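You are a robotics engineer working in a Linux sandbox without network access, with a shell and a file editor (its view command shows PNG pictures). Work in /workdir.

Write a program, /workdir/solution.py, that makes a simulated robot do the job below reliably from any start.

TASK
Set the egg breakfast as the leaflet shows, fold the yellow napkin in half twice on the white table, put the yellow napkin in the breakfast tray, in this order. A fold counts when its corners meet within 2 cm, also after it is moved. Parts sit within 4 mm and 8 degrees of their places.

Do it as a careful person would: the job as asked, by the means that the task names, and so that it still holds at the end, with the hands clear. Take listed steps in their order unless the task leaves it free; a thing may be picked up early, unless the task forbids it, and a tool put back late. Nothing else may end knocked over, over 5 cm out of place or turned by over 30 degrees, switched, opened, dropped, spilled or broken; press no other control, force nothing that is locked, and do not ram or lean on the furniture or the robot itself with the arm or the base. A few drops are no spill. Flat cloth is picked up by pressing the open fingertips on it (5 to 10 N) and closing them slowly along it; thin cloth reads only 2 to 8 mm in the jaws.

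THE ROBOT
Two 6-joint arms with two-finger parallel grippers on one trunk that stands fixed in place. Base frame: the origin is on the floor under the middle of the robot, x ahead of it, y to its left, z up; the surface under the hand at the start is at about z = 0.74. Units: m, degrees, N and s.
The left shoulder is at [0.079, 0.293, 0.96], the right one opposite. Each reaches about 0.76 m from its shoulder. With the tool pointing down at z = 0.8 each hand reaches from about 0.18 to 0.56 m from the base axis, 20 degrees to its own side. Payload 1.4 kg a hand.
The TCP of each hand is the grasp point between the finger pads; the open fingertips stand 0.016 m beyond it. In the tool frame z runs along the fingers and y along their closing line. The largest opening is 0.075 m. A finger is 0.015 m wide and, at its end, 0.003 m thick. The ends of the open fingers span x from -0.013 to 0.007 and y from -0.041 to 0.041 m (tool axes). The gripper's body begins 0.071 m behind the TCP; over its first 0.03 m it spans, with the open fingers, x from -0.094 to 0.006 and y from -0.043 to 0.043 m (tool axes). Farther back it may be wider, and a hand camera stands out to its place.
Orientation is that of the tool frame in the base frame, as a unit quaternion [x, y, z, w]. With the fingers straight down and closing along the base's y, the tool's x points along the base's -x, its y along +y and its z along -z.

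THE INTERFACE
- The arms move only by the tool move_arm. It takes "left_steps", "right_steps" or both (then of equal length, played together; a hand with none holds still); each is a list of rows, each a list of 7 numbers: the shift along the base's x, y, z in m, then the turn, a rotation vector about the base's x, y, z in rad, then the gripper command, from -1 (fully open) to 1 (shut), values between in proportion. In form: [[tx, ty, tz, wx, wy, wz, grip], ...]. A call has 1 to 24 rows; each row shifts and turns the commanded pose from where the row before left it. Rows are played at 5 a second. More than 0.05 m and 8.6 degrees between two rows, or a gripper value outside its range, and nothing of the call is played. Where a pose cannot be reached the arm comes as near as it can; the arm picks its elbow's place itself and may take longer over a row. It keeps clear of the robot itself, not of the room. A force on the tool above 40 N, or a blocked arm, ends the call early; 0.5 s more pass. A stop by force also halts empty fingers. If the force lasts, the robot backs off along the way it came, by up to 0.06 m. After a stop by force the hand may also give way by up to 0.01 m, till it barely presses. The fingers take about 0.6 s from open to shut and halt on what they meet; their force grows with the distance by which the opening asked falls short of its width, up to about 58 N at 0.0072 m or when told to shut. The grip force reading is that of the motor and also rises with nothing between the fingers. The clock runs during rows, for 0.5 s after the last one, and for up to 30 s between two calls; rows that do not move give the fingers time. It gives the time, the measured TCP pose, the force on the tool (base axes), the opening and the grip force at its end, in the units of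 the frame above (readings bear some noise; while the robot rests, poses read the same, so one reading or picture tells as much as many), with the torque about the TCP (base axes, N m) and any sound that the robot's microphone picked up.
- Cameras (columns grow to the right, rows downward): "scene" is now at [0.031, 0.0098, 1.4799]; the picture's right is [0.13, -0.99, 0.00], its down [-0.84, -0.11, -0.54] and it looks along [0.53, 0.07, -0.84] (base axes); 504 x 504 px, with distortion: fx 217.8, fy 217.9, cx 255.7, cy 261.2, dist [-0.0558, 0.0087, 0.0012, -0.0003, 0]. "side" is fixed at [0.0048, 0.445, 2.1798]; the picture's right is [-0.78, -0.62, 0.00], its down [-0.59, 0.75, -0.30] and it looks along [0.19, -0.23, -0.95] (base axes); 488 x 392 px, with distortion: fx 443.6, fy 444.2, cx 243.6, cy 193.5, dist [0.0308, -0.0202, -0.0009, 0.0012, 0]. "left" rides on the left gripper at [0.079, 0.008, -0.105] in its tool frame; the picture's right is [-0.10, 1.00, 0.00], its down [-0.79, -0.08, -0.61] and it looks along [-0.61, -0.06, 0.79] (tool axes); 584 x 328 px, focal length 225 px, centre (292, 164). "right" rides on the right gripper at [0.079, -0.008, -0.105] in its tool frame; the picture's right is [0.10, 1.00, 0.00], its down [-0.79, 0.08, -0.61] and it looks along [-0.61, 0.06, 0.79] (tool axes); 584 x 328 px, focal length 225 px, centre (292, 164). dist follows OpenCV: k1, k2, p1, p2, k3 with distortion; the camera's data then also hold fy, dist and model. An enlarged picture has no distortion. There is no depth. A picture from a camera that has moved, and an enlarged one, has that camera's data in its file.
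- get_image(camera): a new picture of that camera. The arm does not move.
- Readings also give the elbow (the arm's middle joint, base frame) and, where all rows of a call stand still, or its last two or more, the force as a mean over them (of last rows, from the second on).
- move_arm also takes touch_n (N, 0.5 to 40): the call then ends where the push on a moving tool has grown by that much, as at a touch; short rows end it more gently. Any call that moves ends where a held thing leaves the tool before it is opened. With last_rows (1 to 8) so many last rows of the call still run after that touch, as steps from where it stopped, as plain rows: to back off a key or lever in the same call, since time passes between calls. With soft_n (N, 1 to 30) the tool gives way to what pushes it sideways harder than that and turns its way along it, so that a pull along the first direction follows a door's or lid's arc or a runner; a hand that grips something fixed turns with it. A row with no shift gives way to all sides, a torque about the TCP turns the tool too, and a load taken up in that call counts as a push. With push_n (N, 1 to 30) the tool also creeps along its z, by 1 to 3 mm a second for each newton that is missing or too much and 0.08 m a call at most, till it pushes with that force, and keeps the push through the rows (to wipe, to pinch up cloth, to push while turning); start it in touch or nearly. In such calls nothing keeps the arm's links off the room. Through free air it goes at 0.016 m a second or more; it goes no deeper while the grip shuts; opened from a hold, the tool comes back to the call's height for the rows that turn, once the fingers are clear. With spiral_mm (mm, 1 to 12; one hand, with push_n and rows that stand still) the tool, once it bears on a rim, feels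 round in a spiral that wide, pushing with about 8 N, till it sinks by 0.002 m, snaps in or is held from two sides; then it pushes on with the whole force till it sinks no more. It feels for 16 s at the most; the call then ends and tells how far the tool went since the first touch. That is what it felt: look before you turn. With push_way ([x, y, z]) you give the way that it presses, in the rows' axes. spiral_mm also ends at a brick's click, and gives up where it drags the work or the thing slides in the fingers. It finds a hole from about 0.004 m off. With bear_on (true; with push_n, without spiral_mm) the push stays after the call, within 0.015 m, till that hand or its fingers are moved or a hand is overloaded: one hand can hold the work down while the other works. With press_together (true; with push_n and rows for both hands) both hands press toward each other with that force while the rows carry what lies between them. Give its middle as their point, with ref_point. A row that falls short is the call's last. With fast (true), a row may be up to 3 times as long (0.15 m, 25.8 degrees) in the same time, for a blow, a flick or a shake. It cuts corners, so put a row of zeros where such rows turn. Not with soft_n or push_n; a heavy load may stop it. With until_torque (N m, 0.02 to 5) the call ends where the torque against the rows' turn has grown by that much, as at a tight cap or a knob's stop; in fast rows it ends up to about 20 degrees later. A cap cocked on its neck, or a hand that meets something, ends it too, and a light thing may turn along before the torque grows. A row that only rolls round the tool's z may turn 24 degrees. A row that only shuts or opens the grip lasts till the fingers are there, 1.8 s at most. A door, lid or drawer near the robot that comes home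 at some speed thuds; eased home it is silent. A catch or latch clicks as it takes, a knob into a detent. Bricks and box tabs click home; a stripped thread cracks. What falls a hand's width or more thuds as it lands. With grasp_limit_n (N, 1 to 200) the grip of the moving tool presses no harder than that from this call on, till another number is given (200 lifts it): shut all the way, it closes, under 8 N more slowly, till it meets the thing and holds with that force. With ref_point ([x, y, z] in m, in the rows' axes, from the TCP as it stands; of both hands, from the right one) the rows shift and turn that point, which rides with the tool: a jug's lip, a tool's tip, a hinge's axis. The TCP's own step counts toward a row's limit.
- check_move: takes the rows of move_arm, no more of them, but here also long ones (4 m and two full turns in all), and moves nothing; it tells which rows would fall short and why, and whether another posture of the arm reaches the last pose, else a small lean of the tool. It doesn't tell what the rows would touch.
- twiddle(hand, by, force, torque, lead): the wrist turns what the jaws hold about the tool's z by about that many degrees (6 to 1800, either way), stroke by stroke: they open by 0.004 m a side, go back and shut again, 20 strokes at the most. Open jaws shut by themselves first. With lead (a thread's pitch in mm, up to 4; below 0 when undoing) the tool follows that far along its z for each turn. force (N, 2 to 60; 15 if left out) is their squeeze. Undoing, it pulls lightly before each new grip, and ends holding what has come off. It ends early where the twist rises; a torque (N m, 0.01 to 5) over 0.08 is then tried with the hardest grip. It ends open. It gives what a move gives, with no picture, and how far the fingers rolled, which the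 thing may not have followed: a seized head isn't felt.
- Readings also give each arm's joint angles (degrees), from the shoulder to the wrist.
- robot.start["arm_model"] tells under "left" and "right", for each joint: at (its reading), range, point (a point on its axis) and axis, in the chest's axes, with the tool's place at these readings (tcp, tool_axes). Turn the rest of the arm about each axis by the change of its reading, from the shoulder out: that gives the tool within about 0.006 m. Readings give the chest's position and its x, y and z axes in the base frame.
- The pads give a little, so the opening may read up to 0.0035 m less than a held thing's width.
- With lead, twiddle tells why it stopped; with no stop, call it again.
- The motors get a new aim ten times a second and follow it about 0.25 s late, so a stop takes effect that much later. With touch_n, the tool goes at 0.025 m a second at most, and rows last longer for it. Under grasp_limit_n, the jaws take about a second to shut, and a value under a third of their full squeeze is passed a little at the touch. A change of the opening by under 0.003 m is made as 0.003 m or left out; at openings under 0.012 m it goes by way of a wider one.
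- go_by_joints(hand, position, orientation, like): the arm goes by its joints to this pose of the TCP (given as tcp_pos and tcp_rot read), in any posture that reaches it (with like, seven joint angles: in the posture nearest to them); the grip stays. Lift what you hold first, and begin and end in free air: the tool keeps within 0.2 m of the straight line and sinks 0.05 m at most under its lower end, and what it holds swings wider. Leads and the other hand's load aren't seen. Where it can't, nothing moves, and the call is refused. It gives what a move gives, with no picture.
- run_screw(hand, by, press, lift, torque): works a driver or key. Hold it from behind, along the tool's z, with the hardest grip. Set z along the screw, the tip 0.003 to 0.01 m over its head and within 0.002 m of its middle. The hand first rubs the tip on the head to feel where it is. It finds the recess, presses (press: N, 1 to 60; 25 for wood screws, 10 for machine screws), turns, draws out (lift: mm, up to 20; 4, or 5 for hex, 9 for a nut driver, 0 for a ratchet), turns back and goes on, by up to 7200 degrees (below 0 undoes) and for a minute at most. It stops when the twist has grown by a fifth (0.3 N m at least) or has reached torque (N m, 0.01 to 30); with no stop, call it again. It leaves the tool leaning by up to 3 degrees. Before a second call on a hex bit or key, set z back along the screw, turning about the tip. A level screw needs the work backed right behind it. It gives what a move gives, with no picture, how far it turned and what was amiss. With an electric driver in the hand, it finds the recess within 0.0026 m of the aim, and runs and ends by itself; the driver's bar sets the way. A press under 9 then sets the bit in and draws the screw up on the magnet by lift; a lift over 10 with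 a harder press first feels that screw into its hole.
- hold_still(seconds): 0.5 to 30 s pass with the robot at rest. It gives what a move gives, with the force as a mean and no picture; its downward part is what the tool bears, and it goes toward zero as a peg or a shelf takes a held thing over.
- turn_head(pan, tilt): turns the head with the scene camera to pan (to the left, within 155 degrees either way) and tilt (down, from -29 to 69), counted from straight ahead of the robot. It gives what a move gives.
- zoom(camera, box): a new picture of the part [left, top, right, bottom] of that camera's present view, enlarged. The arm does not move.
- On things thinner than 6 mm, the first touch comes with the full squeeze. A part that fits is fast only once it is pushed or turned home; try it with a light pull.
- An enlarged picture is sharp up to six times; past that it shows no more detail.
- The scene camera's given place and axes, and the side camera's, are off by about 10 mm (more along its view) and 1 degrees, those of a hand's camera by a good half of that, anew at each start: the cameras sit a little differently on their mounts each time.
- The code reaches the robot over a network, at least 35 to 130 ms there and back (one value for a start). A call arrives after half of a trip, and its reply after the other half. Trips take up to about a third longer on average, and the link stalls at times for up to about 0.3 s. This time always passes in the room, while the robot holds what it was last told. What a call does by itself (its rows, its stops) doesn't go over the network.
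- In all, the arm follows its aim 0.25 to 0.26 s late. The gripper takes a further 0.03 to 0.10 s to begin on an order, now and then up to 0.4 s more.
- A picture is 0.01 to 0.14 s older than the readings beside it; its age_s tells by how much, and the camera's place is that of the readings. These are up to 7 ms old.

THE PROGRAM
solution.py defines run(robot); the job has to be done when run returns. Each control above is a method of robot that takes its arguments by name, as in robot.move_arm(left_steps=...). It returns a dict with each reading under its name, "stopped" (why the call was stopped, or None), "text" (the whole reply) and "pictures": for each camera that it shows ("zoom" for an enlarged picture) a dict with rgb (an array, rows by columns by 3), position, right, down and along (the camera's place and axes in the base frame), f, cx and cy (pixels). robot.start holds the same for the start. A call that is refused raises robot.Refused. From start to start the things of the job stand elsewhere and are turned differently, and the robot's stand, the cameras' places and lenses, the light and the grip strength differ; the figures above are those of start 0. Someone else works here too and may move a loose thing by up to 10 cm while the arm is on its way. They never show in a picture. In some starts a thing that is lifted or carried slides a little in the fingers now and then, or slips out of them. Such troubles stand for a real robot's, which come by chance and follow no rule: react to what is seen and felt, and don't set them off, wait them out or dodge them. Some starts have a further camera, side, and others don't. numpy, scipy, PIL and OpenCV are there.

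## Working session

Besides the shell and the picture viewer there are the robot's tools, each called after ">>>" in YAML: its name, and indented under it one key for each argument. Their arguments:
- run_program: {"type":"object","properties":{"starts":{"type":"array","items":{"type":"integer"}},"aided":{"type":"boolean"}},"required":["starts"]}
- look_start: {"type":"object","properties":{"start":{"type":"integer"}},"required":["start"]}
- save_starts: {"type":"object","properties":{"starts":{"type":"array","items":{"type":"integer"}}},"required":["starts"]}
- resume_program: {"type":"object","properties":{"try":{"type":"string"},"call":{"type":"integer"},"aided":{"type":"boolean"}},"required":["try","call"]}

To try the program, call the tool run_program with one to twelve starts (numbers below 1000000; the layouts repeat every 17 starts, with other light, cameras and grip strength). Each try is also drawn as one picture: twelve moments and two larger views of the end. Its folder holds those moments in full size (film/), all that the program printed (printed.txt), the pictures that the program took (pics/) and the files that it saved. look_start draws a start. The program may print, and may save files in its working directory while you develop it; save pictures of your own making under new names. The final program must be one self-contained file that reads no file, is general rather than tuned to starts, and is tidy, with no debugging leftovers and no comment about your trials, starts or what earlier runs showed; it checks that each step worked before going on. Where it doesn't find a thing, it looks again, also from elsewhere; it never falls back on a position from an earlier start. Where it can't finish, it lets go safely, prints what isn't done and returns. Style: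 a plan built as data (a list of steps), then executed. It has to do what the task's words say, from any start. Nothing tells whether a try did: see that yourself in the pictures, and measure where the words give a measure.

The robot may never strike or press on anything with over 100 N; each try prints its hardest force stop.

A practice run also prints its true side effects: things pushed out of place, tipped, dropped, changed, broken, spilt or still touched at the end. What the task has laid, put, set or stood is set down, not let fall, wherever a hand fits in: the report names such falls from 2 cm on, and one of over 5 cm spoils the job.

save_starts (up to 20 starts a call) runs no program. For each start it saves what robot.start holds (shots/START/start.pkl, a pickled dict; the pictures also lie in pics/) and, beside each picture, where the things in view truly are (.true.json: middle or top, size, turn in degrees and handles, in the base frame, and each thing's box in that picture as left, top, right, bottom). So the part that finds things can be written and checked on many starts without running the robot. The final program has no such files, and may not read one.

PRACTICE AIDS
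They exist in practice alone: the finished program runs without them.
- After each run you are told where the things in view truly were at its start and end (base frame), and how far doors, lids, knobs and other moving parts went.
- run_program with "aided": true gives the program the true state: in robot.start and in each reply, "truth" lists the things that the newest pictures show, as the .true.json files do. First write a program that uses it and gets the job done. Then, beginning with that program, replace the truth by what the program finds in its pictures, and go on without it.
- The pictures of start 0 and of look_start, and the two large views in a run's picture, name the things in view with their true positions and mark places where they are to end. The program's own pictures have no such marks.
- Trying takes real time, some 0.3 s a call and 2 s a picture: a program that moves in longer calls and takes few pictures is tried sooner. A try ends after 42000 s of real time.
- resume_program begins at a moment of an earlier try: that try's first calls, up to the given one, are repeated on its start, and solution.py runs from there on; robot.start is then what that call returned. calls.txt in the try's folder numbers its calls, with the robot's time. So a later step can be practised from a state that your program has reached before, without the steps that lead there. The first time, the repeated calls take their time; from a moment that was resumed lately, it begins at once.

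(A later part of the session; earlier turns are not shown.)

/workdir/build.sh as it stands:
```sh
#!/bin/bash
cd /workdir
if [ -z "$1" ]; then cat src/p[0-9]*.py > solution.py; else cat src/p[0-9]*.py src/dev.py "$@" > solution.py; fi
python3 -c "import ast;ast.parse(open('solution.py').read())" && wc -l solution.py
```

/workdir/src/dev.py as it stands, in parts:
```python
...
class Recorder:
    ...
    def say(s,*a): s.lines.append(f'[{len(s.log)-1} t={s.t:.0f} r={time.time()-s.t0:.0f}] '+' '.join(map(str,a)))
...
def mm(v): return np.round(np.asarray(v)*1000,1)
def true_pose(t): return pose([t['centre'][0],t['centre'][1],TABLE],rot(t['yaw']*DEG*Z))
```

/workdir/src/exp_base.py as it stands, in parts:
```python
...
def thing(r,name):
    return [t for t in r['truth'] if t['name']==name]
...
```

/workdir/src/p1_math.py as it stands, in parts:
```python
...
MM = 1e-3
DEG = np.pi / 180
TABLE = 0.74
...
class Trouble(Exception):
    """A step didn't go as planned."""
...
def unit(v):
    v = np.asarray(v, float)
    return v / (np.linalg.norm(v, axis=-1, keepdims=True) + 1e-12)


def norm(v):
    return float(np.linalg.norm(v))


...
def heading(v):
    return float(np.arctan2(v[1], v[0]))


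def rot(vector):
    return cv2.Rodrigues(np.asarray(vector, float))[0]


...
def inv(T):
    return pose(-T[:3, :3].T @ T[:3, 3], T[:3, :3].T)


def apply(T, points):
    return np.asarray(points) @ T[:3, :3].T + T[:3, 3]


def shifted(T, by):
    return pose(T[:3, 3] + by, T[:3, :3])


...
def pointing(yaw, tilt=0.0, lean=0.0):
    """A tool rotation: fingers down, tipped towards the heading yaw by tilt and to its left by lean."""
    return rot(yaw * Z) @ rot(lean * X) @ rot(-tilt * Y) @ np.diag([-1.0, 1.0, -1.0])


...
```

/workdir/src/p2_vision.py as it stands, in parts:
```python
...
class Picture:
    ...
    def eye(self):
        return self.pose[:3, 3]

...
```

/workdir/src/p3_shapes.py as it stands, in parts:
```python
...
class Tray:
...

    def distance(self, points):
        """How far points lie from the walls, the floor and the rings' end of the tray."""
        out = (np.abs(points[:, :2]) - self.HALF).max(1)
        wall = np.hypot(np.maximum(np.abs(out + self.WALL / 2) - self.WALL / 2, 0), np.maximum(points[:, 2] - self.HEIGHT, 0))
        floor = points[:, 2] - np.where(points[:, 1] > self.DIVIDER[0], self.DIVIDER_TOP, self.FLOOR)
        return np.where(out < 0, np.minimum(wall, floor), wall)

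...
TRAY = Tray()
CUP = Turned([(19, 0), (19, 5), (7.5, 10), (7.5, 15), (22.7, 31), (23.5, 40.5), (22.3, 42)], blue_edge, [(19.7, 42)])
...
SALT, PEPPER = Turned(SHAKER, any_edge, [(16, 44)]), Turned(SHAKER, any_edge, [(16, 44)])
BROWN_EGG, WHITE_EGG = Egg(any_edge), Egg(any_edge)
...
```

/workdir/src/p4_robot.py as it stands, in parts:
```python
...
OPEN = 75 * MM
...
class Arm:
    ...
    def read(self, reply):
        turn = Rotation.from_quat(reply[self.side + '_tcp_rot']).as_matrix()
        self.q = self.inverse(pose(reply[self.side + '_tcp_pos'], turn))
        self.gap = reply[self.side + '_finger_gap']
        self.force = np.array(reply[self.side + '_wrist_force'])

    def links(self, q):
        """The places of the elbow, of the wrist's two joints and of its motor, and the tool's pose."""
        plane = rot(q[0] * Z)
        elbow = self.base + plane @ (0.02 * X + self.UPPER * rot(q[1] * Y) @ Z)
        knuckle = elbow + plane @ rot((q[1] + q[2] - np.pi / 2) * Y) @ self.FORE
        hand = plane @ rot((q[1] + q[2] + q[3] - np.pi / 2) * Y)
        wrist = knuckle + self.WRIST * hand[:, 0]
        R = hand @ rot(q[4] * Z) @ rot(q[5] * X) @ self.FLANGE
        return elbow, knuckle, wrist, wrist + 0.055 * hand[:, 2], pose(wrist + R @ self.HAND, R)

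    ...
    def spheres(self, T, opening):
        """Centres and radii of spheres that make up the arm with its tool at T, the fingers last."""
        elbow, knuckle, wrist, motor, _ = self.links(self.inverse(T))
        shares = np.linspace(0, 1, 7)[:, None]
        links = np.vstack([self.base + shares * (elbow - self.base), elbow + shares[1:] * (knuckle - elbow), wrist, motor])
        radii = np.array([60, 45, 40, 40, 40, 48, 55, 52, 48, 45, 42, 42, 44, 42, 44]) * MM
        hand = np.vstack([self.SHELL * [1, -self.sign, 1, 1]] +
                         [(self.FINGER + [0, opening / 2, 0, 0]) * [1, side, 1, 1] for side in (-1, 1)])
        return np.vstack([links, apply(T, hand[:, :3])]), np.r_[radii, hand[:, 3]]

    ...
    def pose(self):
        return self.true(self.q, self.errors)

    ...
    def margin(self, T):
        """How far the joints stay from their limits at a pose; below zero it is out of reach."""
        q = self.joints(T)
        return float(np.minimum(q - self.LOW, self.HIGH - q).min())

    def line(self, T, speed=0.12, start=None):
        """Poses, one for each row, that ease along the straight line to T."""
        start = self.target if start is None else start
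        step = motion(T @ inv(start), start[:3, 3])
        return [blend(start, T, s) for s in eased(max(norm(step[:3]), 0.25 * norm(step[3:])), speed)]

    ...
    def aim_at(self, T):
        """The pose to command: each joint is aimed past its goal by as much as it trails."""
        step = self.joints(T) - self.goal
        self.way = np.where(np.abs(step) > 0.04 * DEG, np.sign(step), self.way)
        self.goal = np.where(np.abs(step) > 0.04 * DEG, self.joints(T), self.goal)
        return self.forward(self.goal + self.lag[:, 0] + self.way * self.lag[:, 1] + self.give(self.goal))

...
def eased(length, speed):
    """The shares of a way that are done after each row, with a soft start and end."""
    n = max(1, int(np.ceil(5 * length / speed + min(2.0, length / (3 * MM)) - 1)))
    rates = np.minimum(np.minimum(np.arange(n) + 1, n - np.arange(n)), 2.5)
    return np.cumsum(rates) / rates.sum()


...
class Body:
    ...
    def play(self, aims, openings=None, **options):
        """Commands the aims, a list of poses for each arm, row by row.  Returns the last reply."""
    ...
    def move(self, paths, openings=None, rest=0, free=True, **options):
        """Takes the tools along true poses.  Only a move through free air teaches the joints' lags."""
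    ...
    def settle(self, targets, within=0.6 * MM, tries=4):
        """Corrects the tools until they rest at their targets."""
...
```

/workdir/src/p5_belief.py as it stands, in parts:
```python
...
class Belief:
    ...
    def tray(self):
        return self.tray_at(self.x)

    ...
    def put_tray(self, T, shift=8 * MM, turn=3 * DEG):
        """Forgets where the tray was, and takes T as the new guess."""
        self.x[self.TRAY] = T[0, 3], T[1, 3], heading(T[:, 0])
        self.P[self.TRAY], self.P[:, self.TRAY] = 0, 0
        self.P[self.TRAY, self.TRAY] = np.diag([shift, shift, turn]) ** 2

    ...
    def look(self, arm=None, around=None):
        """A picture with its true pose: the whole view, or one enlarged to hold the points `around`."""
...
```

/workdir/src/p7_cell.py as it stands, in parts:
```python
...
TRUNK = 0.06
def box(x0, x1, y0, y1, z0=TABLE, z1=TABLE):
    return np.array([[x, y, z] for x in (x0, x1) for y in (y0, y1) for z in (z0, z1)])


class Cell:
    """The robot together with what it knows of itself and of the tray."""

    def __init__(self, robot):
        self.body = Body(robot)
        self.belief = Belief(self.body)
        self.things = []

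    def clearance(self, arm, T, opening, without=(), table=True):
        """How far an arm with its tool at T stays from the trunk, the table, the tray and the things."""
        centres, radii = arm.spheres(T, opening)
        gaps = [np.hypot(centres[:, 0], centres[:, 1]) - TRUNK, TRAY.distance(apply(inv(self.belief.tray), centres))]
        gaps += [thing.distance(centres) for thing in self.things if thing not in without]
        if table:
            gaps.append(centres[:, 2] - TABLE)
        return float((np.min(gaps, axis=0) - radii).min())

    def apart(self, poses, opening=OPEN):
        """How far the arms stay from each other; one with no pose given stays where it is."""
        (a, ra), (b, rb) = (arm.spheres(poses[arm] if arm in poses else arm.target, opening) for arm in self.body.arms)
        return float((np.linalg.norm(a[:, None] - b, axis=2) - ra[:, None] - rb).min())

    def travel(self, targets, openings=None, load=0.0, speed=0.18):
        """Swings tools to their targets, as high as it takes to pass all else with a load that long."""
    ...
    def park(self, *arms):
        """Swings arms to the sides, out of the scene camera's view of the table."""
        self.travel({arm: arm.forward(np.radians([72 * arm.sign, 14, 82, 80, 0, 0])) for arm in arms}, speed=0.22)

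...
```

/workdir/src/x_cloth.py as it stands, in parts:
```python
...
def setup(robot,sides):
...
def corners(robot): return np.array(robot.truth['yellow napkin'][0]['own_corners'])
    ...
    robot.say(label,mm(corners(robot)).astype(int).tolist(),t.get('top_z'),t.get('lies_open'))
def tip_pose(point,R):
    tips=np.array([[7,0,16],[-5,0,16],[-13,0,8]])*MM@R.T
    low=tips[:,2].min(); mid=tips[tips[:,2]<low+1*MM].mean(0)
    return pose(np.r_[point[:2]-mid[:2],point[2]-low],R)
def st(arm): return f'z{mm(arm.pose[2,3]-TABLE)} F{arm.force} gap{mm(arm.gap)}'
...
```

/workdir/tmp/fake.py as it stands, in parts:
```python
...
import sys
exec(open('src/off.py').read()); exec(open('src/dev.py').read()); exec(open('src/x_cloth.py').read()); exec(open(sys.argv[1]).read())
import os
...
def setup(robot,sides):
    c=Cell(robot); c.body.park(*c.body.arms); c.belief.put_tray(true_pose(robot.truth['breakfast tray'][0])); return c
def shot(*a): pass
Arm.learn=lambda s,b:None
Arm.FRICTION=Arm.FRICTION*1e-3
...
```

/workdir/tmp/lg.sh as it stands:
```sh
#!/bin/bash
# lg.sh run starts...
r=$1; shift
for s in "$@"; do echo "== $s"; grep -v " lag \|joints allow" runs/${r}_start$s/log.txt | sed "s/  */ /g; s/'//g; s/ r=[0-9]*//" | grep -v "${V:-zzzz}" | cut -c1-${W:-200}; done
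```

View /workdir/tmp/m.png

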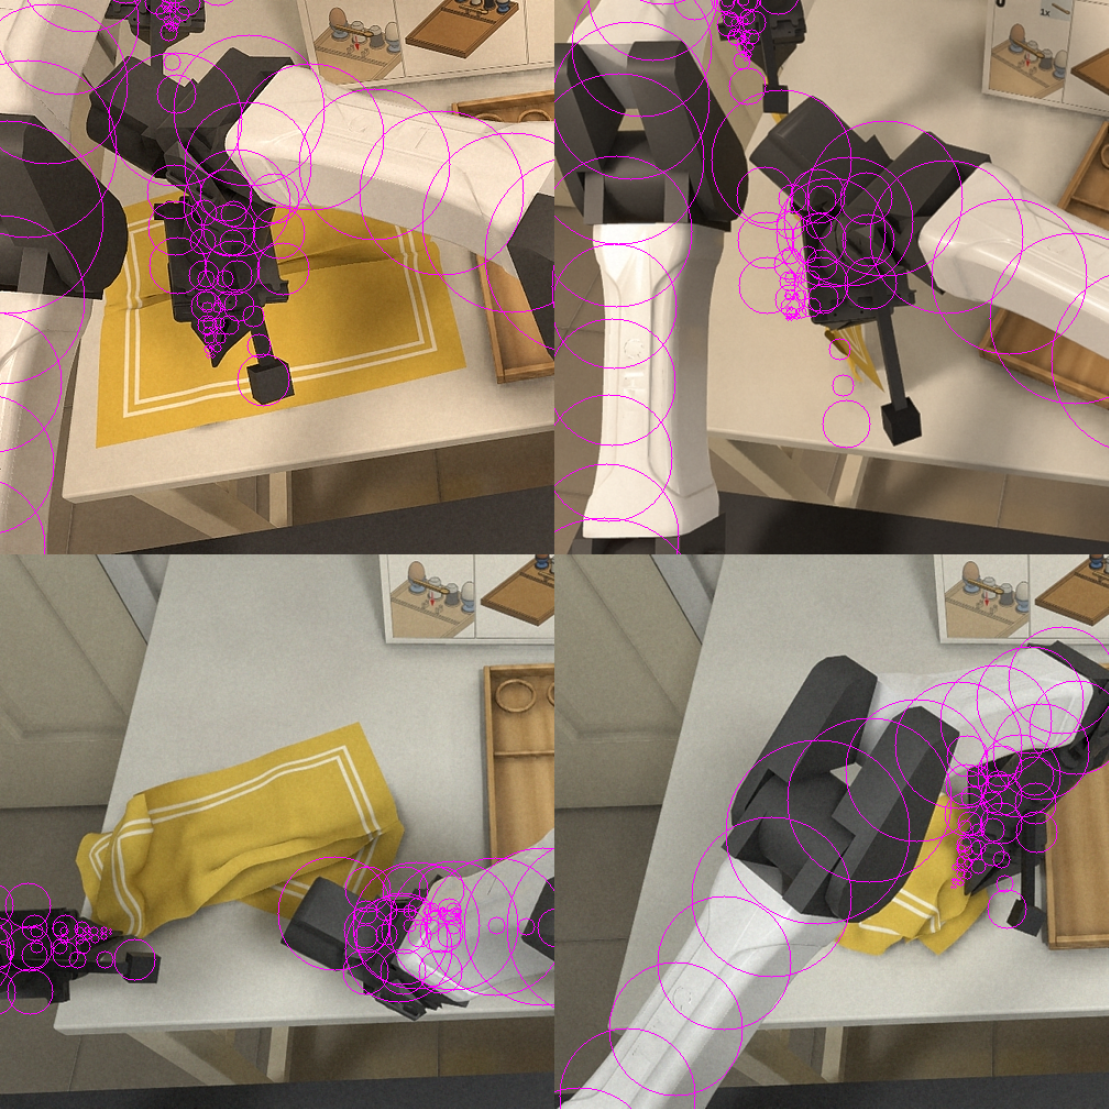

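```bash
cd /workdir && python3 - <<'E'
s=open('src/p4_robot.py').read()
s=s.replace("wrist + 0.055 * hand[:, 2]","wrist + 0.065 * hand[:, 2]")
s=s.replace('''        links = np.vstack([self.base + shares * (elbow - self.base), elbow + shares[1:] * (knuckle - elbow), wrist, motor])
        radii = np.array([60, 45, 40, 40, 40, 48, 55, 52, 48, 45, 42, 42, 44, 42, 44]) * MM
''','''        crook = elbow + 0.3 * rot(0.5 * unit(np.cross(knuckle - elbow, elbow - self.base))) @ (knuckle - elbow)
        links = np.vstack([self.base + shares * (elbow - self.base), crook + shares * (knuckle - crook), wrist, motor])
        radii = np.array([60, 45, 40, 40, 40, 48, 55, 52, 46, 40, 40, 40, 42, 44, 42, 44]) * MM
''')
open('src/p4_robot.py','w').write(s)
s=open('src/p7_cell.py').read()
s=s.replace('''    def clearance(self, arm, T, opening, without=(), table=True):
        """How far an arm with its tool at T stays from the trunk, the table, the tray and the things."""
''','''    def clearance(self, arm, T, opening, without=(), touching=False):
        """How far an arm with its tool at T stays from the trunk, the table, the tray and the things.

        With `touching`, the fingers may touch the table and the tray's floor.
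        """
''')
s=s.replace('''        gaps = [np.hypot(centres[:, 0], centres[:, 1]) - TRUNK, TRAY.distance(apply(inv(self.belief.tray), centres))]
        gaps += [thing.distance(centres) for thing in self.things if thing not in without]
        if table:
            gaps.append(centres[:, 2] - TABLE)
''','''        wall, floor = TRAY.distances(apply(inv(self.belief.tray), centres))
        if touching:
            floor[-2 * len(arm.FINGER):] = 1
        gaps = [np.hypot(centres[:, 0], centres[:, 1]) - TRUNK, wall, floor]
        gaps += [thing.distance(centres) for thing in self.things if thing not in without]
''')
s=s.replace('''class Cell:''','''class Thing:
    """A shape at a pose."""

    def __init__(self, shape, T):
        self.shape, self.pose = shape, T

    def distance(self, points):
        return self.shape.distance(apply(inv(self.pose), points))


class Cell:''')
open('src/p7_cell.py','w').write(s)
s=open('src/p3_shapes.py').read()
s=s.replace('''    def distance(self, points):
        """How far points lie from the walls, the floor and the rings' end of the tray."""''','''    def distances(self, points):
        """How far points lie from the tray's walls, and over its floor or the table round it."""''')
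s=s.replace('''        floor = points[:, 2] - np.where(points[:, 1] > self.DIVIDER[0], self.DIVIDER_TOP, self.FLOOR)
        return np.where(out < 0, np.minimum(wall, floor), wall)''','''        return wall, points[:, 2] - (out < 0) * np.where(points[:, 1] > self.DIVIDER[0], self.DIVIDER_TOP, self.FLOOR)''')
open('src/p3_shapes.py','w').write(s)
s=open('src/x_cloth.py').read()
s=s[:s.index('def tip_pose')]+'''def st(arm): return f'z{mm(arm.pose[2,3]-TABLE)} F{arm.force[2]} g{mm(arm.gap)}'
def pairs(K): return 'd01 %d d23 %d d03 %d d12 %d'%tuple(1000*norm(K[i,:2]-K[j,:2]) for i,j in ((0,1),(2,3),(0,3),(1,2)))
def level(h): return np.array([np.cos(h),np.sin(h),0])
def virtual(c):
    for (x,r),sh in zip(TRAY.RINGS,(CUP,SALT,PEPPER,CUP)):
        T=c.belief.tray@pose([x,TRAY.RING_Y,TRAY.FLOOR]); c.things.append(Thing(sh,T))
        if sh is CUP: c.things.append(Thing(BROWN_EGG,shifted(T,.019*Z)))
def hand(k):
    R=pointing(*k[3:]); return pose(k[:3]-R@np.array([np.clip(k[4]/.3,0,1)*6*MM,0,16*MM]),R)
def poses(ks): return {a:hand(k) for a,k in ks.items()}
def stance(c,wish,opening,flat=False,start=None):
    arms=list(wish)
    def make(x): return {a:np.r_[wish[a][:4],x[2*i:2*i+2]] for i,a in enumerate(arms)}
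    x0=np.concatenate([wish[a][4:] for a in arms])
    def parts(x):
        Ts=poses(make(x))
        return min(a.margin(shifted(T,.02*Z*flat)) for a,T in Ts.items()),min(c.clearance(a,T,opening,touching=True) for a,T in Ts.items()),c.apart(Ts,opening)
    def cost(x):
        Ts=poses(make(x)); v=((x-x0)**2).sum()/.5**2+(max(0,50*MM-c.apart(Ts,opening))/(10*MM))**2
        for a,T in Ts.items(): v+=(max(0,8*DEG-a.margin(shifted(T,.02*Z*flat)))/(2.5*DEG))**2+(max(0,12*MM-c.clearance(a,T,opening,touching=True))/(4*MM))**2
        return v
    x=x0.copy() if start is None else np.concatenate([start[a][4:] for a in arms]); best=cost(x); step=12*DEG
    ways=np.eye(len(x))[::2 if flat else 1]
    while step>1*DEG:
        for d in np.vstack([ways,-ways]):
            v=cost(x+step*d)
            if v<best-1e-4: x,best=x+step*d,v; break
        else: step/=2
    c.why=parts(x),best
    return make(x)
def route(c,first,wishes,opening=4*MM):
    ks=[first]; worst=np.ones(3)
    for w in wishes: ks.append(stance(c,w,opening,start=ks[-1])); worst=np.minimum(worst,c.why[0])
    c.worst=f'margin {worst[0]/DEG:.0f} clear {worst[1]*1000:.0f} apart {worst[2]*1000:.0f}'
    return ks
def through(ks,speed):
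    keys={a:np.array([k[a] for k in ks]) for a in ks[0]}
    d=np.max([np.maximum(np.linalg.norm(np.diff(k[:,:3],axis=0),axis=1),.14*np.linalg.norm(np.diff(k[:,3:],axis=0),axis=1)) for k in keys.values()],axis=0)
    s=np.r_[0,np.cumsum(d+1e-6)]; e=eased(s[-1],speed)*s[-1]
    return {a:[hand(r) for r in np.array([np.interp(e,s,c) for c in k.T]).T] for a,k in keys.items()}
def go(c,first,wishes,speed=.08,label='go',rest=0,opening=4*MM):
    ks=route(c,first,wishes,opening); paths=through(ks,speed)
    m=min(a.margin(T) for a,P in paths.items() for T in P)
    r=c.body.move(paths,free=False,rest=rest)
    c.body.robot.say(label,c.worst,f'{m/DEG:.0f}',[(st(a),mm(a.pose[:3,3]-paths[a][-1][:3,3]).round().astype(int).tolist(),(ks[-1][a][4:]/DEG).round().astype(int).tolist()) for a in paths])
    if r['stopped']: raise Trouble('stopped')
    return ks[-1]
def pair(c,M,z,h,half,tilts=(0,0),leans=(0,0)):
    return {a:np.r_[M[:2]+s*half*level(h)[:2],TABLE+z,h,t,l] for a,s,t,l in zip(c.body.arms,(1,-1),tilts,leans)}
def moved(ks,by): return {a:k+np.r_[by,0,0,0] for a,k in ks.items()}
def press(body,Ts,force):
    aims={}
    for a,T in Ts.items():
        a.push=np.zeros(3); aims[a]=[a.aim_at(P) for P in a.line(T,.035)]
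        for k in (.33,.66,1,1,1): a.push=-k*force*Z; aims[a].append(a.aim_at(T))
    return body.play(aims)
def unload(body,Ts,by):
    for a in Ts: a.push=np.zeros(3)
    body.move({a:[shifted(T,by*Z)]*2 for a,T in Ts.items()},free=False)
def close(body,arms,to,step=7*MM):
    o=min(a.opening for a in arms); n=max(1,int(round(abs(o-to)/step)))+2*(to==0)
    body.play({a:[shifted(a.aim,(-1)**k*.0002*Y*(k<n-1)) for k in range(n)] for a in arms},{a:np.linspace(o,to,n+1-2*(to==0))[1:] for a in arms})
def pinch(c,ks,force=8,stages=(.055,),opening=OPEN,look=False):
    body=c.body; robot=body.robot; ks=stance(c,ks,opening,True); Ts=poses(ks); why=c.why
    above=stance(c,moved(ks,.06*Z),opening)
    c.travel(poses(above),{a:opening for a in ks})
    low=moved(ks,.016*Z); body.move(through([above,low],.07),rest=1); body.settle(poses(low),1.5*MM,2)
    rep=lambda n:robot.say(n,[(st(a),mm(a.pose[:2,3]-T[:2,3]).round().astype(int).tolist()) for a,T in Ts.items()])
    robot.say('stance',[round(k[4]/DEG) for k in ks.values()],mm(why[0][1:]),round(why[0][0]/DEG))
    press(body,Ts,4); rep('touched')
    Ts={a:shifted(T,(a.pose[2,3]-T[2,3])*Z) for a,T in Ts.items()}
    for to in (*stages,0):
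        unload(body,Ts,4*MM); press(body,Ts,force); close(body,ks,to); rep(f'closed {to}')
        if look:
            for a in Ts: c.belief.look(a,apply(a.pose,box(-.03,.03,-.05,.05,-.01,.016)))
    for a in Ts: a.push=np.zeros(3); a.touch=Ts[a][2,3]-hand(ks[a])[2,3]
    return {a:k+np.r_[0,0,a.touch,0,0,0] for a,k in ks.items()}
def let_go(c,k,way,by=.05):
    c.body.play({a:[a.aim]*2 for a in k},{a:[14*MM] for a in k})
    return go(c,k,[moved(k,by*way),moved(k,by*way+.04*Z),moved(k,by*way+.09*Z)],.06,'let go',opening=14*MM)
def lift_and_lay(c,k,end,h2,way,leans,shots,hang=.14,widen=0,drag=.03,floor=0.):
    L,R=c.body.arms; M=(k[L][:3]+k[R][:3])/2; e=k[L][:3]-k[R][:3]; h=heading(e); half=norm(e[:2])/2+widen
    dz=lambda w:{a:v+np.r_[0,0,a.touch,0,0,0] for a,v in w.items()}
    tilts=[k[a][4] for a in (L,R)]; s=-np.sign(way@level(h2+np.pi/2)); leans=s*np.array(leans)*DEG; top=hang+.015+floor
    S=end-(hang+drag)*way
    W=[pair(c,M,z,h,half,tilts) for z in (.04,.1,top)]+[pair(c,M+(S-M)*f,top,h+(h2-h)*f,half,tilts,leans*f) for f in np.linspace(0,1,7)[1:]]
    k=go(c,k,map(dz,W),label='lifted',rest=2); shots('lifted')
    W=[pair(c,S+(hang+.005)*f*way,top+(floor+.012-top)*f,h2,half,tilts,leans) for f in (.25,.5,.75,1)]+[pair(c,end,floor+.009,h2,half,tilts,leans)]
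    k=go(c,k,map(dz,W),label='laid'); shots('laid')
    return k
'''
open('src/x_cloth.py','w').write(s)
s=open('tmp/fake.py').read().replace("c=Cell(robot); c.body.park(*c.body.arms); c.belief.put_tray(true_pose(robot.truth['breakfast tray'][0])); return c","c=Cell(robot); c.belief.put_tray(true_pose(robot.truth['breakfast tray'][0])); c.park(*c.body.arms); return c")
s=s.replace("Arm.learn=","Arm.give=lambda s,q:np.zeros(6)\nBelief.look=lambda *a:None\nFAKE=True\nArm.learn=")
open('tmp/fake.py','w').write(s)
E
cat > src/e10.py <<'E'
FAKE=False
@recorded
def run(robot):
    c=setup(robot,['left','right']); body=c.body; L,R=body.arms; virtual(c)
    K=corners(robot); near=robot.truth['white table'][0]['top'][0]-.34; ty=apply(c.belief.tray,box(-.12,.12,-.172,.172,0,0))[:,1].max()
    view=box(near-.02,near+.44,ty-.05,ty+.42,TABLE,TABLE+.05)
    def shots(label): c.belief.look(None,view); robot.say('   ',label,pairs(corners(robot)))
    r,l=(K[0]+K[3])/2,(K[1]+K[2])/2; M=(r+l)/2
    k=pinch(c,pair(c,M,0,heading(l-r),norm(l-r)/2-.025)); shots('closed')
    if min(L.gap,R.gap)<1*MM: return
    end=np.array([near+.185,max(ty+.085,.08),TABLE])
    k=lift_and_lay(c,k,end,0,-Y,(30,45),shots,widen=2*MM); let_go(c,k,-Y)
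    c.park(L,R); shots('fold 1')
    K=corners(robot); r,l=(K[0]+K[3])/2,(K[1]+K[2])/2
    if FAKE: r,l=end+[-.18,.14,0],end+[.18,.14,0]
    M=(r+l)/2; n=unit(np.cross(Z,l-r))
    k=pinch(c,pair(c,M-.083*n,0,heading(n),.062),look=True); shots('closed')
    if min(L.gap,R.gap)<1*MM: return
    end=np.array([near+.085,M[1]-.083,TABLE])
    k=lift_and_lay(c,k,end,np.pi/2,-X,(30,30),shots); let_go(c,k,-X)
    c.park(L,R); shots('fold 2')
E
N=3000 python3 tmp/fake.py src/e10.py 0 8 10 13 | grep -v "d01\|closed\|touched" | sed 's/z[0-9.]* F0 g2.0//g; s/\[0, 0, 0\], //g' | cut -c1-200
```

```text
0 [5 t=14 r=1] stance [0, 27] [ 19.6 152.2] 7
[14 t=33 r=3] lifted margin 8 clear 39 apart 48 8 [('', [25, 28]), ('', [16, 74])]
[15 t=37 r=4] laid margin 11 clear 23 apart 50 13 [('', [22, 29]), ('', [27, 47])]
[17 t=41 r=5] let go margin 13 clear 11 apart 51 15 [('', [31, 29]), ('', [27, 46])]
[22 t=57 r=6] stance [36, 44] [16.2 14.4] 17
[30 t=73 r=8] lifted margin 10 clear 46 apart -9 11 [('', [12, -28]), ('', [80, -33])]
[31 t=77 r=8] laid margin 28 clear 12 apart 47 28 [('', [13, 10]), ('', [48, -44])]
[33 t=81 r=9] let go margin 27 clear 12 apart 50 27 [('', [12, 13]), ('', [48, -43])]

8 [5 t=16 r=1] stance [0, 46] [  8.5 189.5] 5
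[14 t=35 r=4] lifted margin 8 clear 45 apart 48 7 [('', [19, 29]), ('', [23, 82])]
[15 t=39 r=5] laid margin 10 clear 14 apart 49 10 [('', [24, 30]), ('', [44, 45])]
[17 t=43 r=6] let go margin 11 clear 12 apart 59 12 [('', [33, 30]), ('', [44, 45])]
[22 t=59 r=8] stance [34, 42] [20.1 14. ] 15
[30 t=75 r=10] lifted margin 18 clear 13 apart 50 17 [('', [-4, -29]), ('', [60, -32])]
[31 t=80 r=11] laid margin 8 clear 13 apart 47 8 [('', [-6, -27]), ('', [45, 5])]
[33 t=84 r=12] let go margin 8 clear 14 apart 51 8 [('', [-9, -26]), ('', [45, 5])]

10 [5 t=14 r=1] stance [0, 16] [ 56.6 130.7] 11
[14 t=34 r=3] lifted margin 8 clear 68 apart 49 6 [('', [39, 15]), ('', [21, 50])]
[15 t=37 r=4] laid margin 9 clear 23 apart 50 10 [('', [47, 29]), ('', [18, 47])]
[17 t=41 r=5] let go margin 9 clear -3 apart 50 9 [('', [54, 27]), ('', [18, 50])]
[22 t=56 r=6] stance [22, 45] [8.7 9.7] 8
[30 t=72 r=8] lifted margin 10 clear 12 apart 49 9 [('', [1, -29]), ('', [68, -32])]
[31 t=76 r=8] laid margin 13 clear 12 apart 48 13 [('', [7, 7]), ('', [42, -45])]
[33 t=80 r=9] let go margin 11 clear 28 apart 51 11 [('', [7, 10]), ('', [42, -45])]

13 [4 t=13 r=1] stance [0, 3] [27.5 92.1] 12
[13 t=32 r=3] lifted margin 8 clear 34 apart 51 6 [('', [26, 30]), ('', [3, 54])]
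[14 t=35 r=3] laid margin 9 clear 12 apart 50 12 [('', [27, 30]), ('', [3, 34])]
[16 t=40 r=4] let go margin 10 clear 12 apart 49 10 [('', [34, 28]), ('', [14, 39])]
[21 t=55 r=6] stance [22, 47] [ 8.5 11.8] 7
[29 t=70 r=8] lifted margin 13 clear 13 apart 48 7 [('', [9, -42]), ('', [56, -3])]
[30 t=75 r=9] laid margin 8 clear 11 apart 47 7 [('', [-3, -12]), ('', [39, 29])]
[32 t=80 r=10] let go margin 8 clear 12 apart 47 7 [('', [-5, -12]), ('', [41, 29])]
```

```bash
cd /workdir && python3 - <<'E'
s=open('src/x_cloth.py').read()
s=s.replace('''def pair(c,M,z,h,half,tilts=(0,0),leans=(0,0)):
    return {a:np.r_[M[:2]+s*half*level(h)[:2],TABLE+z,h,t,l] for a,s,t,l in zip(c.body.arms,(1,-1),tilts,leans)}''','''def pair(c,M,z,h,half,tilts=(0,0),leans=(0,0)):
    return {a:np.r_[M[:2]+s*half*level(h)[:2],TABLE+z,h-np.pi*f,t,l*(1-2*f)] for a,s,t,l,f in zip(c.body.arms,(1,-1),tilts,leans,(half<.11,0))}''')
open('src/x_cloth.py','w').write(s)
E
N=3000 python3 tmp/fake.py src/e10.py 0 8 10 13 6 | grep -v "d01\|closed\|touched" | sed 's/z[0-9.]* F0 g2.0//g; s/\[0, 0, 0\], //g' | cut -c1-200 | awk 'NR%9>4'
```

```text
[22 t=59 r=6] stance [28, 40] [23.9 49.1] 12
[30 t=75 r=8] lifted margin 9 clear 60 apart 52 10 [('', [29, 30]), ('', [42, -30])]
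[31 t=78 r=8] laid margin 8 clear 20 apart 49 8 [('', [27, 23]), ('', [42, -30])]
[33 t=82 r=8] let go margin 8 clear 17 apart 51 7 [('', [27, 5]), ('', [42, -30])]
[22 t=62 r=6] stance [33, 36] [35.1 48.6] 8
[30 t=77 r=7] lifted margin 8 clear 70 apart 52 9 [('', [33, 30]), ('', [37, -30])]
[31 t=81 r=8] laid margin 8 clear 17 apart 49 8 [('', [30, 27]), ('', [39, -32])]
[33 t=85 r=8] let go margin 8 clear 37 apart 49 8 [('', [28, 18]), ('', [40, -32])]
[22 t=59 r=6] stance [33, 36] [29.5 48.6] 31
[30 t=74 r=7] lifted margin 9 clear 65 apart 52 11 [('', [33, 30]), ('', [37, -30])]
[31 t=78 r=8] laid margin 13 clear 27 apart 52 13 [('', [33, 30]), ('', [37, -30])]
[33 t=82 r=8] let go margin 8 clear 38 apart 50 8 [('', [33, 30]), ('', [37, -30])]
[21 t=58 r=6] stance [44, 24] [22.2 47.1] 22
[29 t=73 r=7] lifted margin 21 clear 58 apart 50 21 [('', [45, 30]), ('', [24, -30])]
[30 t=77 r=7] laid margin 8 clear 12 apart 50 8 [('', [45, 14]), ('', [24, 0])]
[32 t=81 r=8] let go margin 8 clear 13 apart 50 8 [('', [45, 12]), ('', [24, 0])]
[22 t=59 r=3] stance [44, 24] [22.2 47.1] 27
[30 t=74 r=4] lifted margin 12 clear 58 apart 50 14 [('', [44, 30]), ('', [25, -30])]
[31 t=78 r=5] laid margin 8 clear 28 apart 50 8 [('', [45, 24]), ('', [24, -30])]
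[33 t=82 r=5] let go margin 8 clear 21 apart 56 7 [('', [51, 21]), ('', [24, -30])]
```

```bash
cd /workdir && ./build.sh src/x_cloth.py src/e10.py
```

```text
1002 solution.py
```

>>> run_program:
  starts: [0,6,15,10]
  aided: true

```text
start 0: the program ran to its end; ended at 60 s after 26 calls; force stops 0; side effects: et napkin is still touched; picture: runs/012_start0/film.png
truly, at the start (base frame, m): breakfast tray middle [0.46, -0.02, 0.751], turned -96.0 degrees; egg cup middle [0.412, -0.222, 0.765], turned -91.0 degrees; brown boiled egg middle [0.511, -0.377, 0.768], turned -163.0 degrees; egg cup middle [0.43, -0.41, 0.761], turned 118.0 degrees; white boiled egg middle [0.487, -0.223, 0.776], turned -91.0 degrees; salt shaker middle [0.562, -0.225, 0.772], turned -91.0 degrees; pepper shaker middle [0.561, -0.292, 0.772], turned -91.0 degrees; wooden egg spoon middle [0.331, -0.255, 0.756], turned -91.0 degrees; yellow napkin middle [0.44, 0.292, 0.742], its own corners [[0.619, 0.116, 0.74], [0.619, 0.469, 0.74], [0.259, 0.466, 0.74], [0.259, 0.116, 0.74]], 100% lying open; white table top [0.596, -0.19, 0.74], turned 90.0 degrees; breakfast tray top [0.403, -0.014, 0.746], turned -96.0 degrees; egg cup tray middle [0.436, -0.257, 0.748], turned -91.0 degrees
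truly, at the end (base frame, m): breakfast tray middle [0.46, -0.02, 0.751], turned -96.0 degrees; egg cup middle [0.412, -0.222, 0.765], turned -91.0 degrees; brown boiled egg middle [0.511, -0.377, 0.768], turned -163.0 degrees; egg cup middle [0.43, -0.41, 0.761], turned 118.0 degrees; white boiled egg middle [0.487, -0.223, 0.776], turned -91.0 degrees; salt shaker middle [0.562, -0.225, 0.772], turned -91.0 degrees; pepper shaker middle [0.561, -0.292, 0.772], turned -91.0 degrees; wooden egg spoon middle [0.331, -0.255, 0.756], turned -91.0 degrees; yellow napkin middle [0.439, 0.29, 0.741], its own corners [[0.61, 0.107, 0.74], [0.621, 0.466, 0.74], [0.261, 0.47, 0.74], [0.262, 0.112, 0.74]], 99% lying open; white table top [0.596, -0.19, 0.74], turned 90.0 degrees; breakfast tray top [0.403, -0.014, 0.746], turned -96.0 degrees; leaflet middle [0.8, 0.016, 0.873], turned -98.0 degrees; egg cup tray middle [0.436, -0.257, 0.748], turned -91.0 degrees
Traceback (most recent call last):
  File "solution.py", line 868, in run
    try: fn(rec)
         ~~^^^^^
  File "solution.py", line 990, in run
    k=pinch(c,pair(c,M,0,heading(l-r),norm(l-r)/2-.025)); shots('closed')
  File "solution.py", line 964, in pinch
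    unload(body,Ts,4*MM); press(body,Ts,force); close(body,ks,to); rep(f'closed {to}')
                          ~~~~~^^^^^^^^^^^^^^^
  File "solution.py", line 947, in press
    return body.play(aims)
           ~~~~~~~~~^^^^^^
  File "solution.py", line 617, in play
    raise Trouble('an arm did not follow its way')
<run_path>.Trouble: an arm did not follow its way

start 6: the program ran to its end; ended at 88 s after 37 calls; force stops 0; side effects: none; picture: runs/012_start6/film.png
truly, at the start (base frame, m): breakfast tray middle [0.467, -0.162, 0.751], turned -89.0 degrees; egg cup middle [0.482, -0.537, 0.761], turned -26.0 degrees; brown boiled egg middle [0.508, -0.444, 0.776], turned -90.0 degrees; egg cup middle [0.407, -0.39, 0.765], turned 98.0 degrees; white boiled egg middle [0.407, -0.529, 0.768], turned 108.0 degrees; salt shaker middle [0.583, -0.376, 0.772], turned -90.0 degrees; pepper shaker middle [0.583, -0.444, 0.772], turned -90.0 degrees; wooden egg spoon middle [0.353, -0.41, 0.756], turned -90.0 degrees; yellow napkin middle [0.442, 0.173, 0.742], its own corners [[0.633, 0.011, 0.74], [0.608, 0.363, 0.74], [0.25, 0.334, 0.74], [0.274, -0.014, 0.74]], 100% lying open; white table top [0.596, -0.34, 0.74], turned 90.0 degrees; breakfast tray top [0.409, -0.162, 0.746], turned -89.0 degrees; egg cup tray middle [0.458, -0.41, 0.748], turned -90.0 degrees
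truly, at the end (base frame, m): breakfast tray middle [0.467, -0.162, 0.751], turned -89.0 degrees; egg cup middle [0.482, -0.537, 0.761], turned -26.0 degrees; brown boiled egg middle [0.508, -0.444, 0.776], turned -90.0 degrees; egg cup middle [0.407, -0.39, 0.765], turned 98.0 degrees; white boiled egg middle [0.407, -0.529, 0.768], turned 108.0 degrees; salt shaker middle [0.583, -0.376, 0.772], turned -90.0 degrees; pepper shaker middle [0.583, -0.444, 0.772], turned -90.0 degrees; wooden egg spoon middle [0.353, -0.41, 0.756], turned -90.0 degrees; yellow napkin middle [0.463, 0.128, 0.743], its own corners [[0.287, 0.196, 0.74], [0.644, 0.186, 0.74], [0.638, 0.223, 0.744], [0.291, 0.221, 0.74]], 43% lying open; white table top [0.596, -0.34, 0.74], turned 90.0 degrees; breakfast tray top [0.409, -0.162, 0.746], turned -89.0 degrees; leaflet middle [0.786, -0.091, 0.873], turned -91.0 degrees
Traceback (most recent call last):
  File "solution.py", line 868, in run
    try: fn(rec)
         ~~^^^^^
  File "solution.py", line 993, in run
    k=lift_and_lay(c,k,end,0,-Y,(30,45),shots,widen=2*MM); let_go(c,k,-Y)
                                                           ~~~~~~^^^^^^^^
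  File "solution.py", line 971, in let_go
    return go(c,k,[moved(k,by*way),moved(k,by*way+.04*Z),moved(k,by*way+.09*Z)],.06,'let go',opening=14*MM)
  File "solution.py", line 935, in go
    r=c.body.move(paths,free=False,rest=rest)
  File "solution.py", line 627, in move
    reply = self.play(aims, openings, **options)
  File "solution.py", line 617, in play
    raise Trouble('an arm did not follow its way')
<run_path>.Trouble: an arm did not follow its way

start 15: the program ran to its end; ended at 83 s after 33 calls; force stops 0; side effects: et napkin is still touched; picture: runs/012_start15/film.png
truly, at the start (base frame, m): breakfast tray middle [0.404, -0.137, 0.751], turned -93.0 degrees; egg cup middle [0.366, -0.323, 0.765], turned -89.0 degrees; brown boiled egg middle [0.453, -0.458, 0.768], turned -81.0 degrees; egg cup middle [0.364, -0.451, 0.761], turned -74.0 degrees; white boiled egg middle [0.441, -0.322, 0.776], turned -89.0 degrees; salt shaker middle [0.516, -0.32, 0.772], turned -89.0 degrees; pepper shaker middle [0.517, -0.388, 0.772], turned -89.0 degrees; wooden egg spoon middle [0.286, -0.358, 0.756], turned -89.0 degrees; yellow napkin middle [0.408, 0.222, 0.742], its own corners [[0.581, 0.04, 0.74], [0.593, 0.393, 0.74], [0.234, 0.402, 0.74], [0.221, 0.053, 0.74]], 100% lying open; white table top [0.546, -0.29, 0.74], turned 90.0 degrees; breakfast tray top [0.347, -0.134, 0.746], turned -93.0 degrees; egg cup tray middle [0.391, -0.356, 0.748], turned -89.0 degrees
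truly, at the end (base frame, m): breakfast tray middle [0.404, -0.137, 0.751], turned -93.0 degrees; egg cup middle [0.366, -0.323, 0.765], turned -89.0 degrees; brown boiled egg middle [0.453, -0.458, 0.768], turned -81.0 degrees; egg cup middle [0.364, -0.451, 0.761], turned -74.0 degrees; white boiled egg middle [0.441, -0.322, 0.776], turned -89.0 degrees; salt shaker middle [0.516, -0.32, 0.772], turned -89.0 degrees; pepper shaker middle [0.517, -0.388, 0.772], turned -89.0 degrees; wooden egg spoon middle [0.286, -0.358, 0.756], turned -89.0 degrees; yellow napkin middle [0.391, 0.185, 0.752], its own corners [[0.21, 0.255, 0.74], [0.548, 0.274, 0.74], [0.571, 0.27, 0.74], [0.213, 0.257, 0.74]], 42% lying open; white table top [0.546, -0.29, 0.74], turned 90.0 degrees; breakfast tray top [0.347, -0.134, 0.746], turned -93.0 degrees; leaflet middle [0.766, -0.073, 0.873], turned -91.0 degrees
Traceback (most recent call last):
  File "solution.py", line 868, in run
    try: fn(rec)
         ~~^^^^^
  File "solution.py", line 993, in run
    k=lift_and_lay(c,k,end,0,-Y,(30,45),shots,widen=2*MM); let_go(c,k,-Y)
  File "solution.py", line 980, in lift_and_lay
    k=go(c,k,map(dz,W),label='laid'); shots('laid')
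  File "solution.py", line 935, in go
    r=c.body.move(paths,free=False,rest=rest)
  File "solution.py", line 627, in move
    reply = self.play(aims, openings, **options)
  File "solution.py", line 617, in play
    raise Trouble('an arm did not follow its way')
<run_path>.Trouble: an arm did not follow its way

start 10: the program ran to its end; ended at 127 s after 57 calls; force stops 0; side effects: et napkin is still touched; picture: runs/012_start10/film.png
truly, at the start (base frame, m): breakfast tray middle [0.525, -0.217, 0.751], turned -93.0 degrees; egg cup middle [0.482, -0.416, 0.765], turned -89.0 degrees; brown boiled egg middle [0.56, -0.586, 0.768], turned 35.0 degrees; egg cup middle [0.452, -0.602, 0.761], turned 121.0 degrees; white boiled egg middle [0.512, -0.474, 0.772], turned -4.0 degrees; salt shaker middle [0.632, -0.412, 0.772], turned -89.0 degrees; pepper shaker middle [0.634, -0.48, 0.772], turned -89.0 degrees; wooden egg spoon middle [0.403, -0.453, 0.756], turned -89.0 degrees; yellow napkin middle [0.523, 0.124, 0.742], its own corners [[0.702, -0.053, 0.74], [0.703, 0.3, 0.74], [0.343, 0.298, 0.74], [0.342, -0.052, 0.74]], 100% lying open; white table top [0.646, -0.39, 0.74], turned 90.0 degrees; breakfast tray top [0.467, -0.214, 0.746], turned -93.0 degrees; egg cup tray middle [0.508, -0.449, 0.748], turned -89.0 degrees
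truly, at the end (base frame, m): breakfast tray middle [0.525, -0.217, 0.751], turned -93.0 degrees; egg cup middle [0.482, -0.416, 0.765], turned -89.0 degrees; brown boiled egg middle [0.56, -0.586, 0.768], turned 35.0 degrees; egg cup middle [0.452, -0.602, 0.761], turned 121.0 degrees; white boiled egg middle [0.512, -0.474, 0.772], turned -4.0 degrees; salt shaker middle [0.632, -0.412, 0.772], turned -89.0 degrees; pepper shaker middle [0.634, -0.48, 0.772], turned -89.0 degrees; wooden egg spoon middle [0.403, -0.453, 0.756], turned -89.0 degrees; yellow napkin middle [0.509, 0.153, 0.745], its own corners [[0.385, 0.225, 0.74], [0.627, 0.218, 0.74], [0.622, 0.248, 0.741], [0.417, 0.264, 0.74]], 34% lying open; white table top [0.646, -0.39, 0.74], turned 90.0 degrees; breakfast tray top [0.467, -0.214, 0.746], turned -93.0 degrees
```

```bash
cd /workdir; tmp/lg.sh 012 0 6 15 10
```

```text
== 0
[23 t=54] stance [0, 27] [ 19.6 152.2] 8
[24 t=57] touched [(z20.1 F8.6 g74.7, [0, 0]), (z23.6 F7.5 g75.0, [2, 2])]
== 6
[22 t=53] stance [0, 3] [ 56.4 100. ] 10
[23 t=55] touched [(z16.0 F5.8 g74.8, [-1, 1]), (z25.8 F10.3 g74.8, [-2, -1])]
[26 t=60] closed 0.055 [(z15.2 F9.2 g55.1, [-1, 2]), (z26.0 F11.0 g54.7, [-2, 0])]
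[29 t=70] closed 0 [(z15.1 F9.8 g1.7, [-3, 2]), (z25.6 F10.7 g1.7, [-2, 0])]
[30 t=70] closed d01 359 d23 359 d03 278 d12 272
[32 t=79] lifted margin 8 clear 65 apart 50 6 [(z164.1 F1.8 g1.7, [-7, 4, -6], [28, 29]), (z171.3 F3.4 g1.4, [9, -3, -2], [3, 60])]
[33 t=79] lifted d01 358 d23 358 d03 29 d12 4
[34 t=84] laid margin 8 clear 27 apart 49 8 [(z26.1 F2.4 g1.7, [-3, 3, 3], [37, 30]), (z33.1 F-2.6 g1.4, [11, 1, 4], [6, 48])]
[35 t=84] laid d01 357 d23 347 d03 24 d12 36
[37 t=88] !! move_arm right hand out of reach, approached as far as the arm can: row 6 (row 6: the arm would meet the robots body; short by 0.006 m and 1.0 degrees)
== 15
[21 t=51] stance [0, 3] [80.3 87.8] 10
[22 t=53] touched [(z22.4 F9.0 g75.0, [0, -1]), (z27.2 F6.8 g75.0, [2, 2])]
[25 t=63] closed 0.055 [(z21.8 F10.5 g55.2, [-4, -1]), (z26.6 F9.8 g55.2, [1, -1])]
[28 t=70] closed 0 [(z21.9 F11.1 g1.5, [-2, 0]), (z26.8 F9.7 g1.9, [2, 0])]
[29 t=70] closed d01 359 d23 360 d03 269 d12 306
[31 t=79] lifted margin 8 clear 85 apart 50 6 [(z170.8 F2.8 g1.5, [0, 2, -6], [21, 27]), (z171.6 F1.3 g1.5, [4, 5, -3], [3, 60])]
[32 t=79] lifted d01 352 d23 357 d03 27 d12 19
[33 t=83] !! move_arm right hand out of reach, approached as far as the arm can: row 12 (row 12: the arm would meet the robots body; short by 0.016 m and 0.0 degrees)
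== 10
[22 t=52] stance [0, 15] [ 57.6 128. ] 11
[23 t=54] touched [(z16.3 F5.9 g75.2, [-1, 1]), (z16.5 F6.3 g74.8, [-1, -2])]
[26 t=60] closed 0.055 [(z15.3 F9.1 g55.2, [-2, 1]), (z14.9 F9.9 g55.2, [-1, -2])]
[29 t=68] closed 0 [(z15.2 F9.8 g1.6, [-1, 1]), (z15.0 F8.3 g1.6, [-1, -1])]
[30 t=68] closed d01 360 d23 360 d03 276 d12 278
[32 t=78] lifted margin 8 clear 68 apart 49 6 [(z167.7 F1.6 g1.6, [-2, 1, -2], [37, 24]), (z156.9 F1.0 g1.6, [0, -4, -8], [18, 56])]
[33 t=78] lifted d01 354 d23 357 d03 17 d12 6
[34 t=83] laid margin 8 clear 20 apart 50 8 [(z23.8 F-3.1 g1.6, [-1, 3, 1], [48, 30]), (z21.9 F-1.0 g1.6, [0, -1, 2], [18, 48])]
[35 t=83] laid d01 359 d23 356 d03 51 d12 40
[37 t=88] let go margin 6 clear -5 apart 49 7 [(z105.7 F-1.4 g13.6, [-1, 4, -6], [55, 30]), (z113.0 F-3.1 g13.6, [1, 0, 3], [20, 50])]
[40 t=96] fold 1 d01 358 d23 355 d03 51 d12 40
[45 t=111] stance [44, 24] [22.2 47.1] 12
[46 t=113] touched [(z17.2 F6.6 g74.8, [-1, 0]), (z17.6 F5.3 g74.8, [0, -1])]
[49 t=119] closed 0.055 [(z16.1 F9.5 g54.8, [1, 1]), (z15.8 F8.0 g55.2, [-1, -3])]
[54 t=126] closed 0 [(z16.0 F10.1 g2.0, [0, 0]), (z16.0 F8.3 g0.0, [-1, -5])]
[57 t=126] closed d01 242 d23 205 d03 50 d12 30
```

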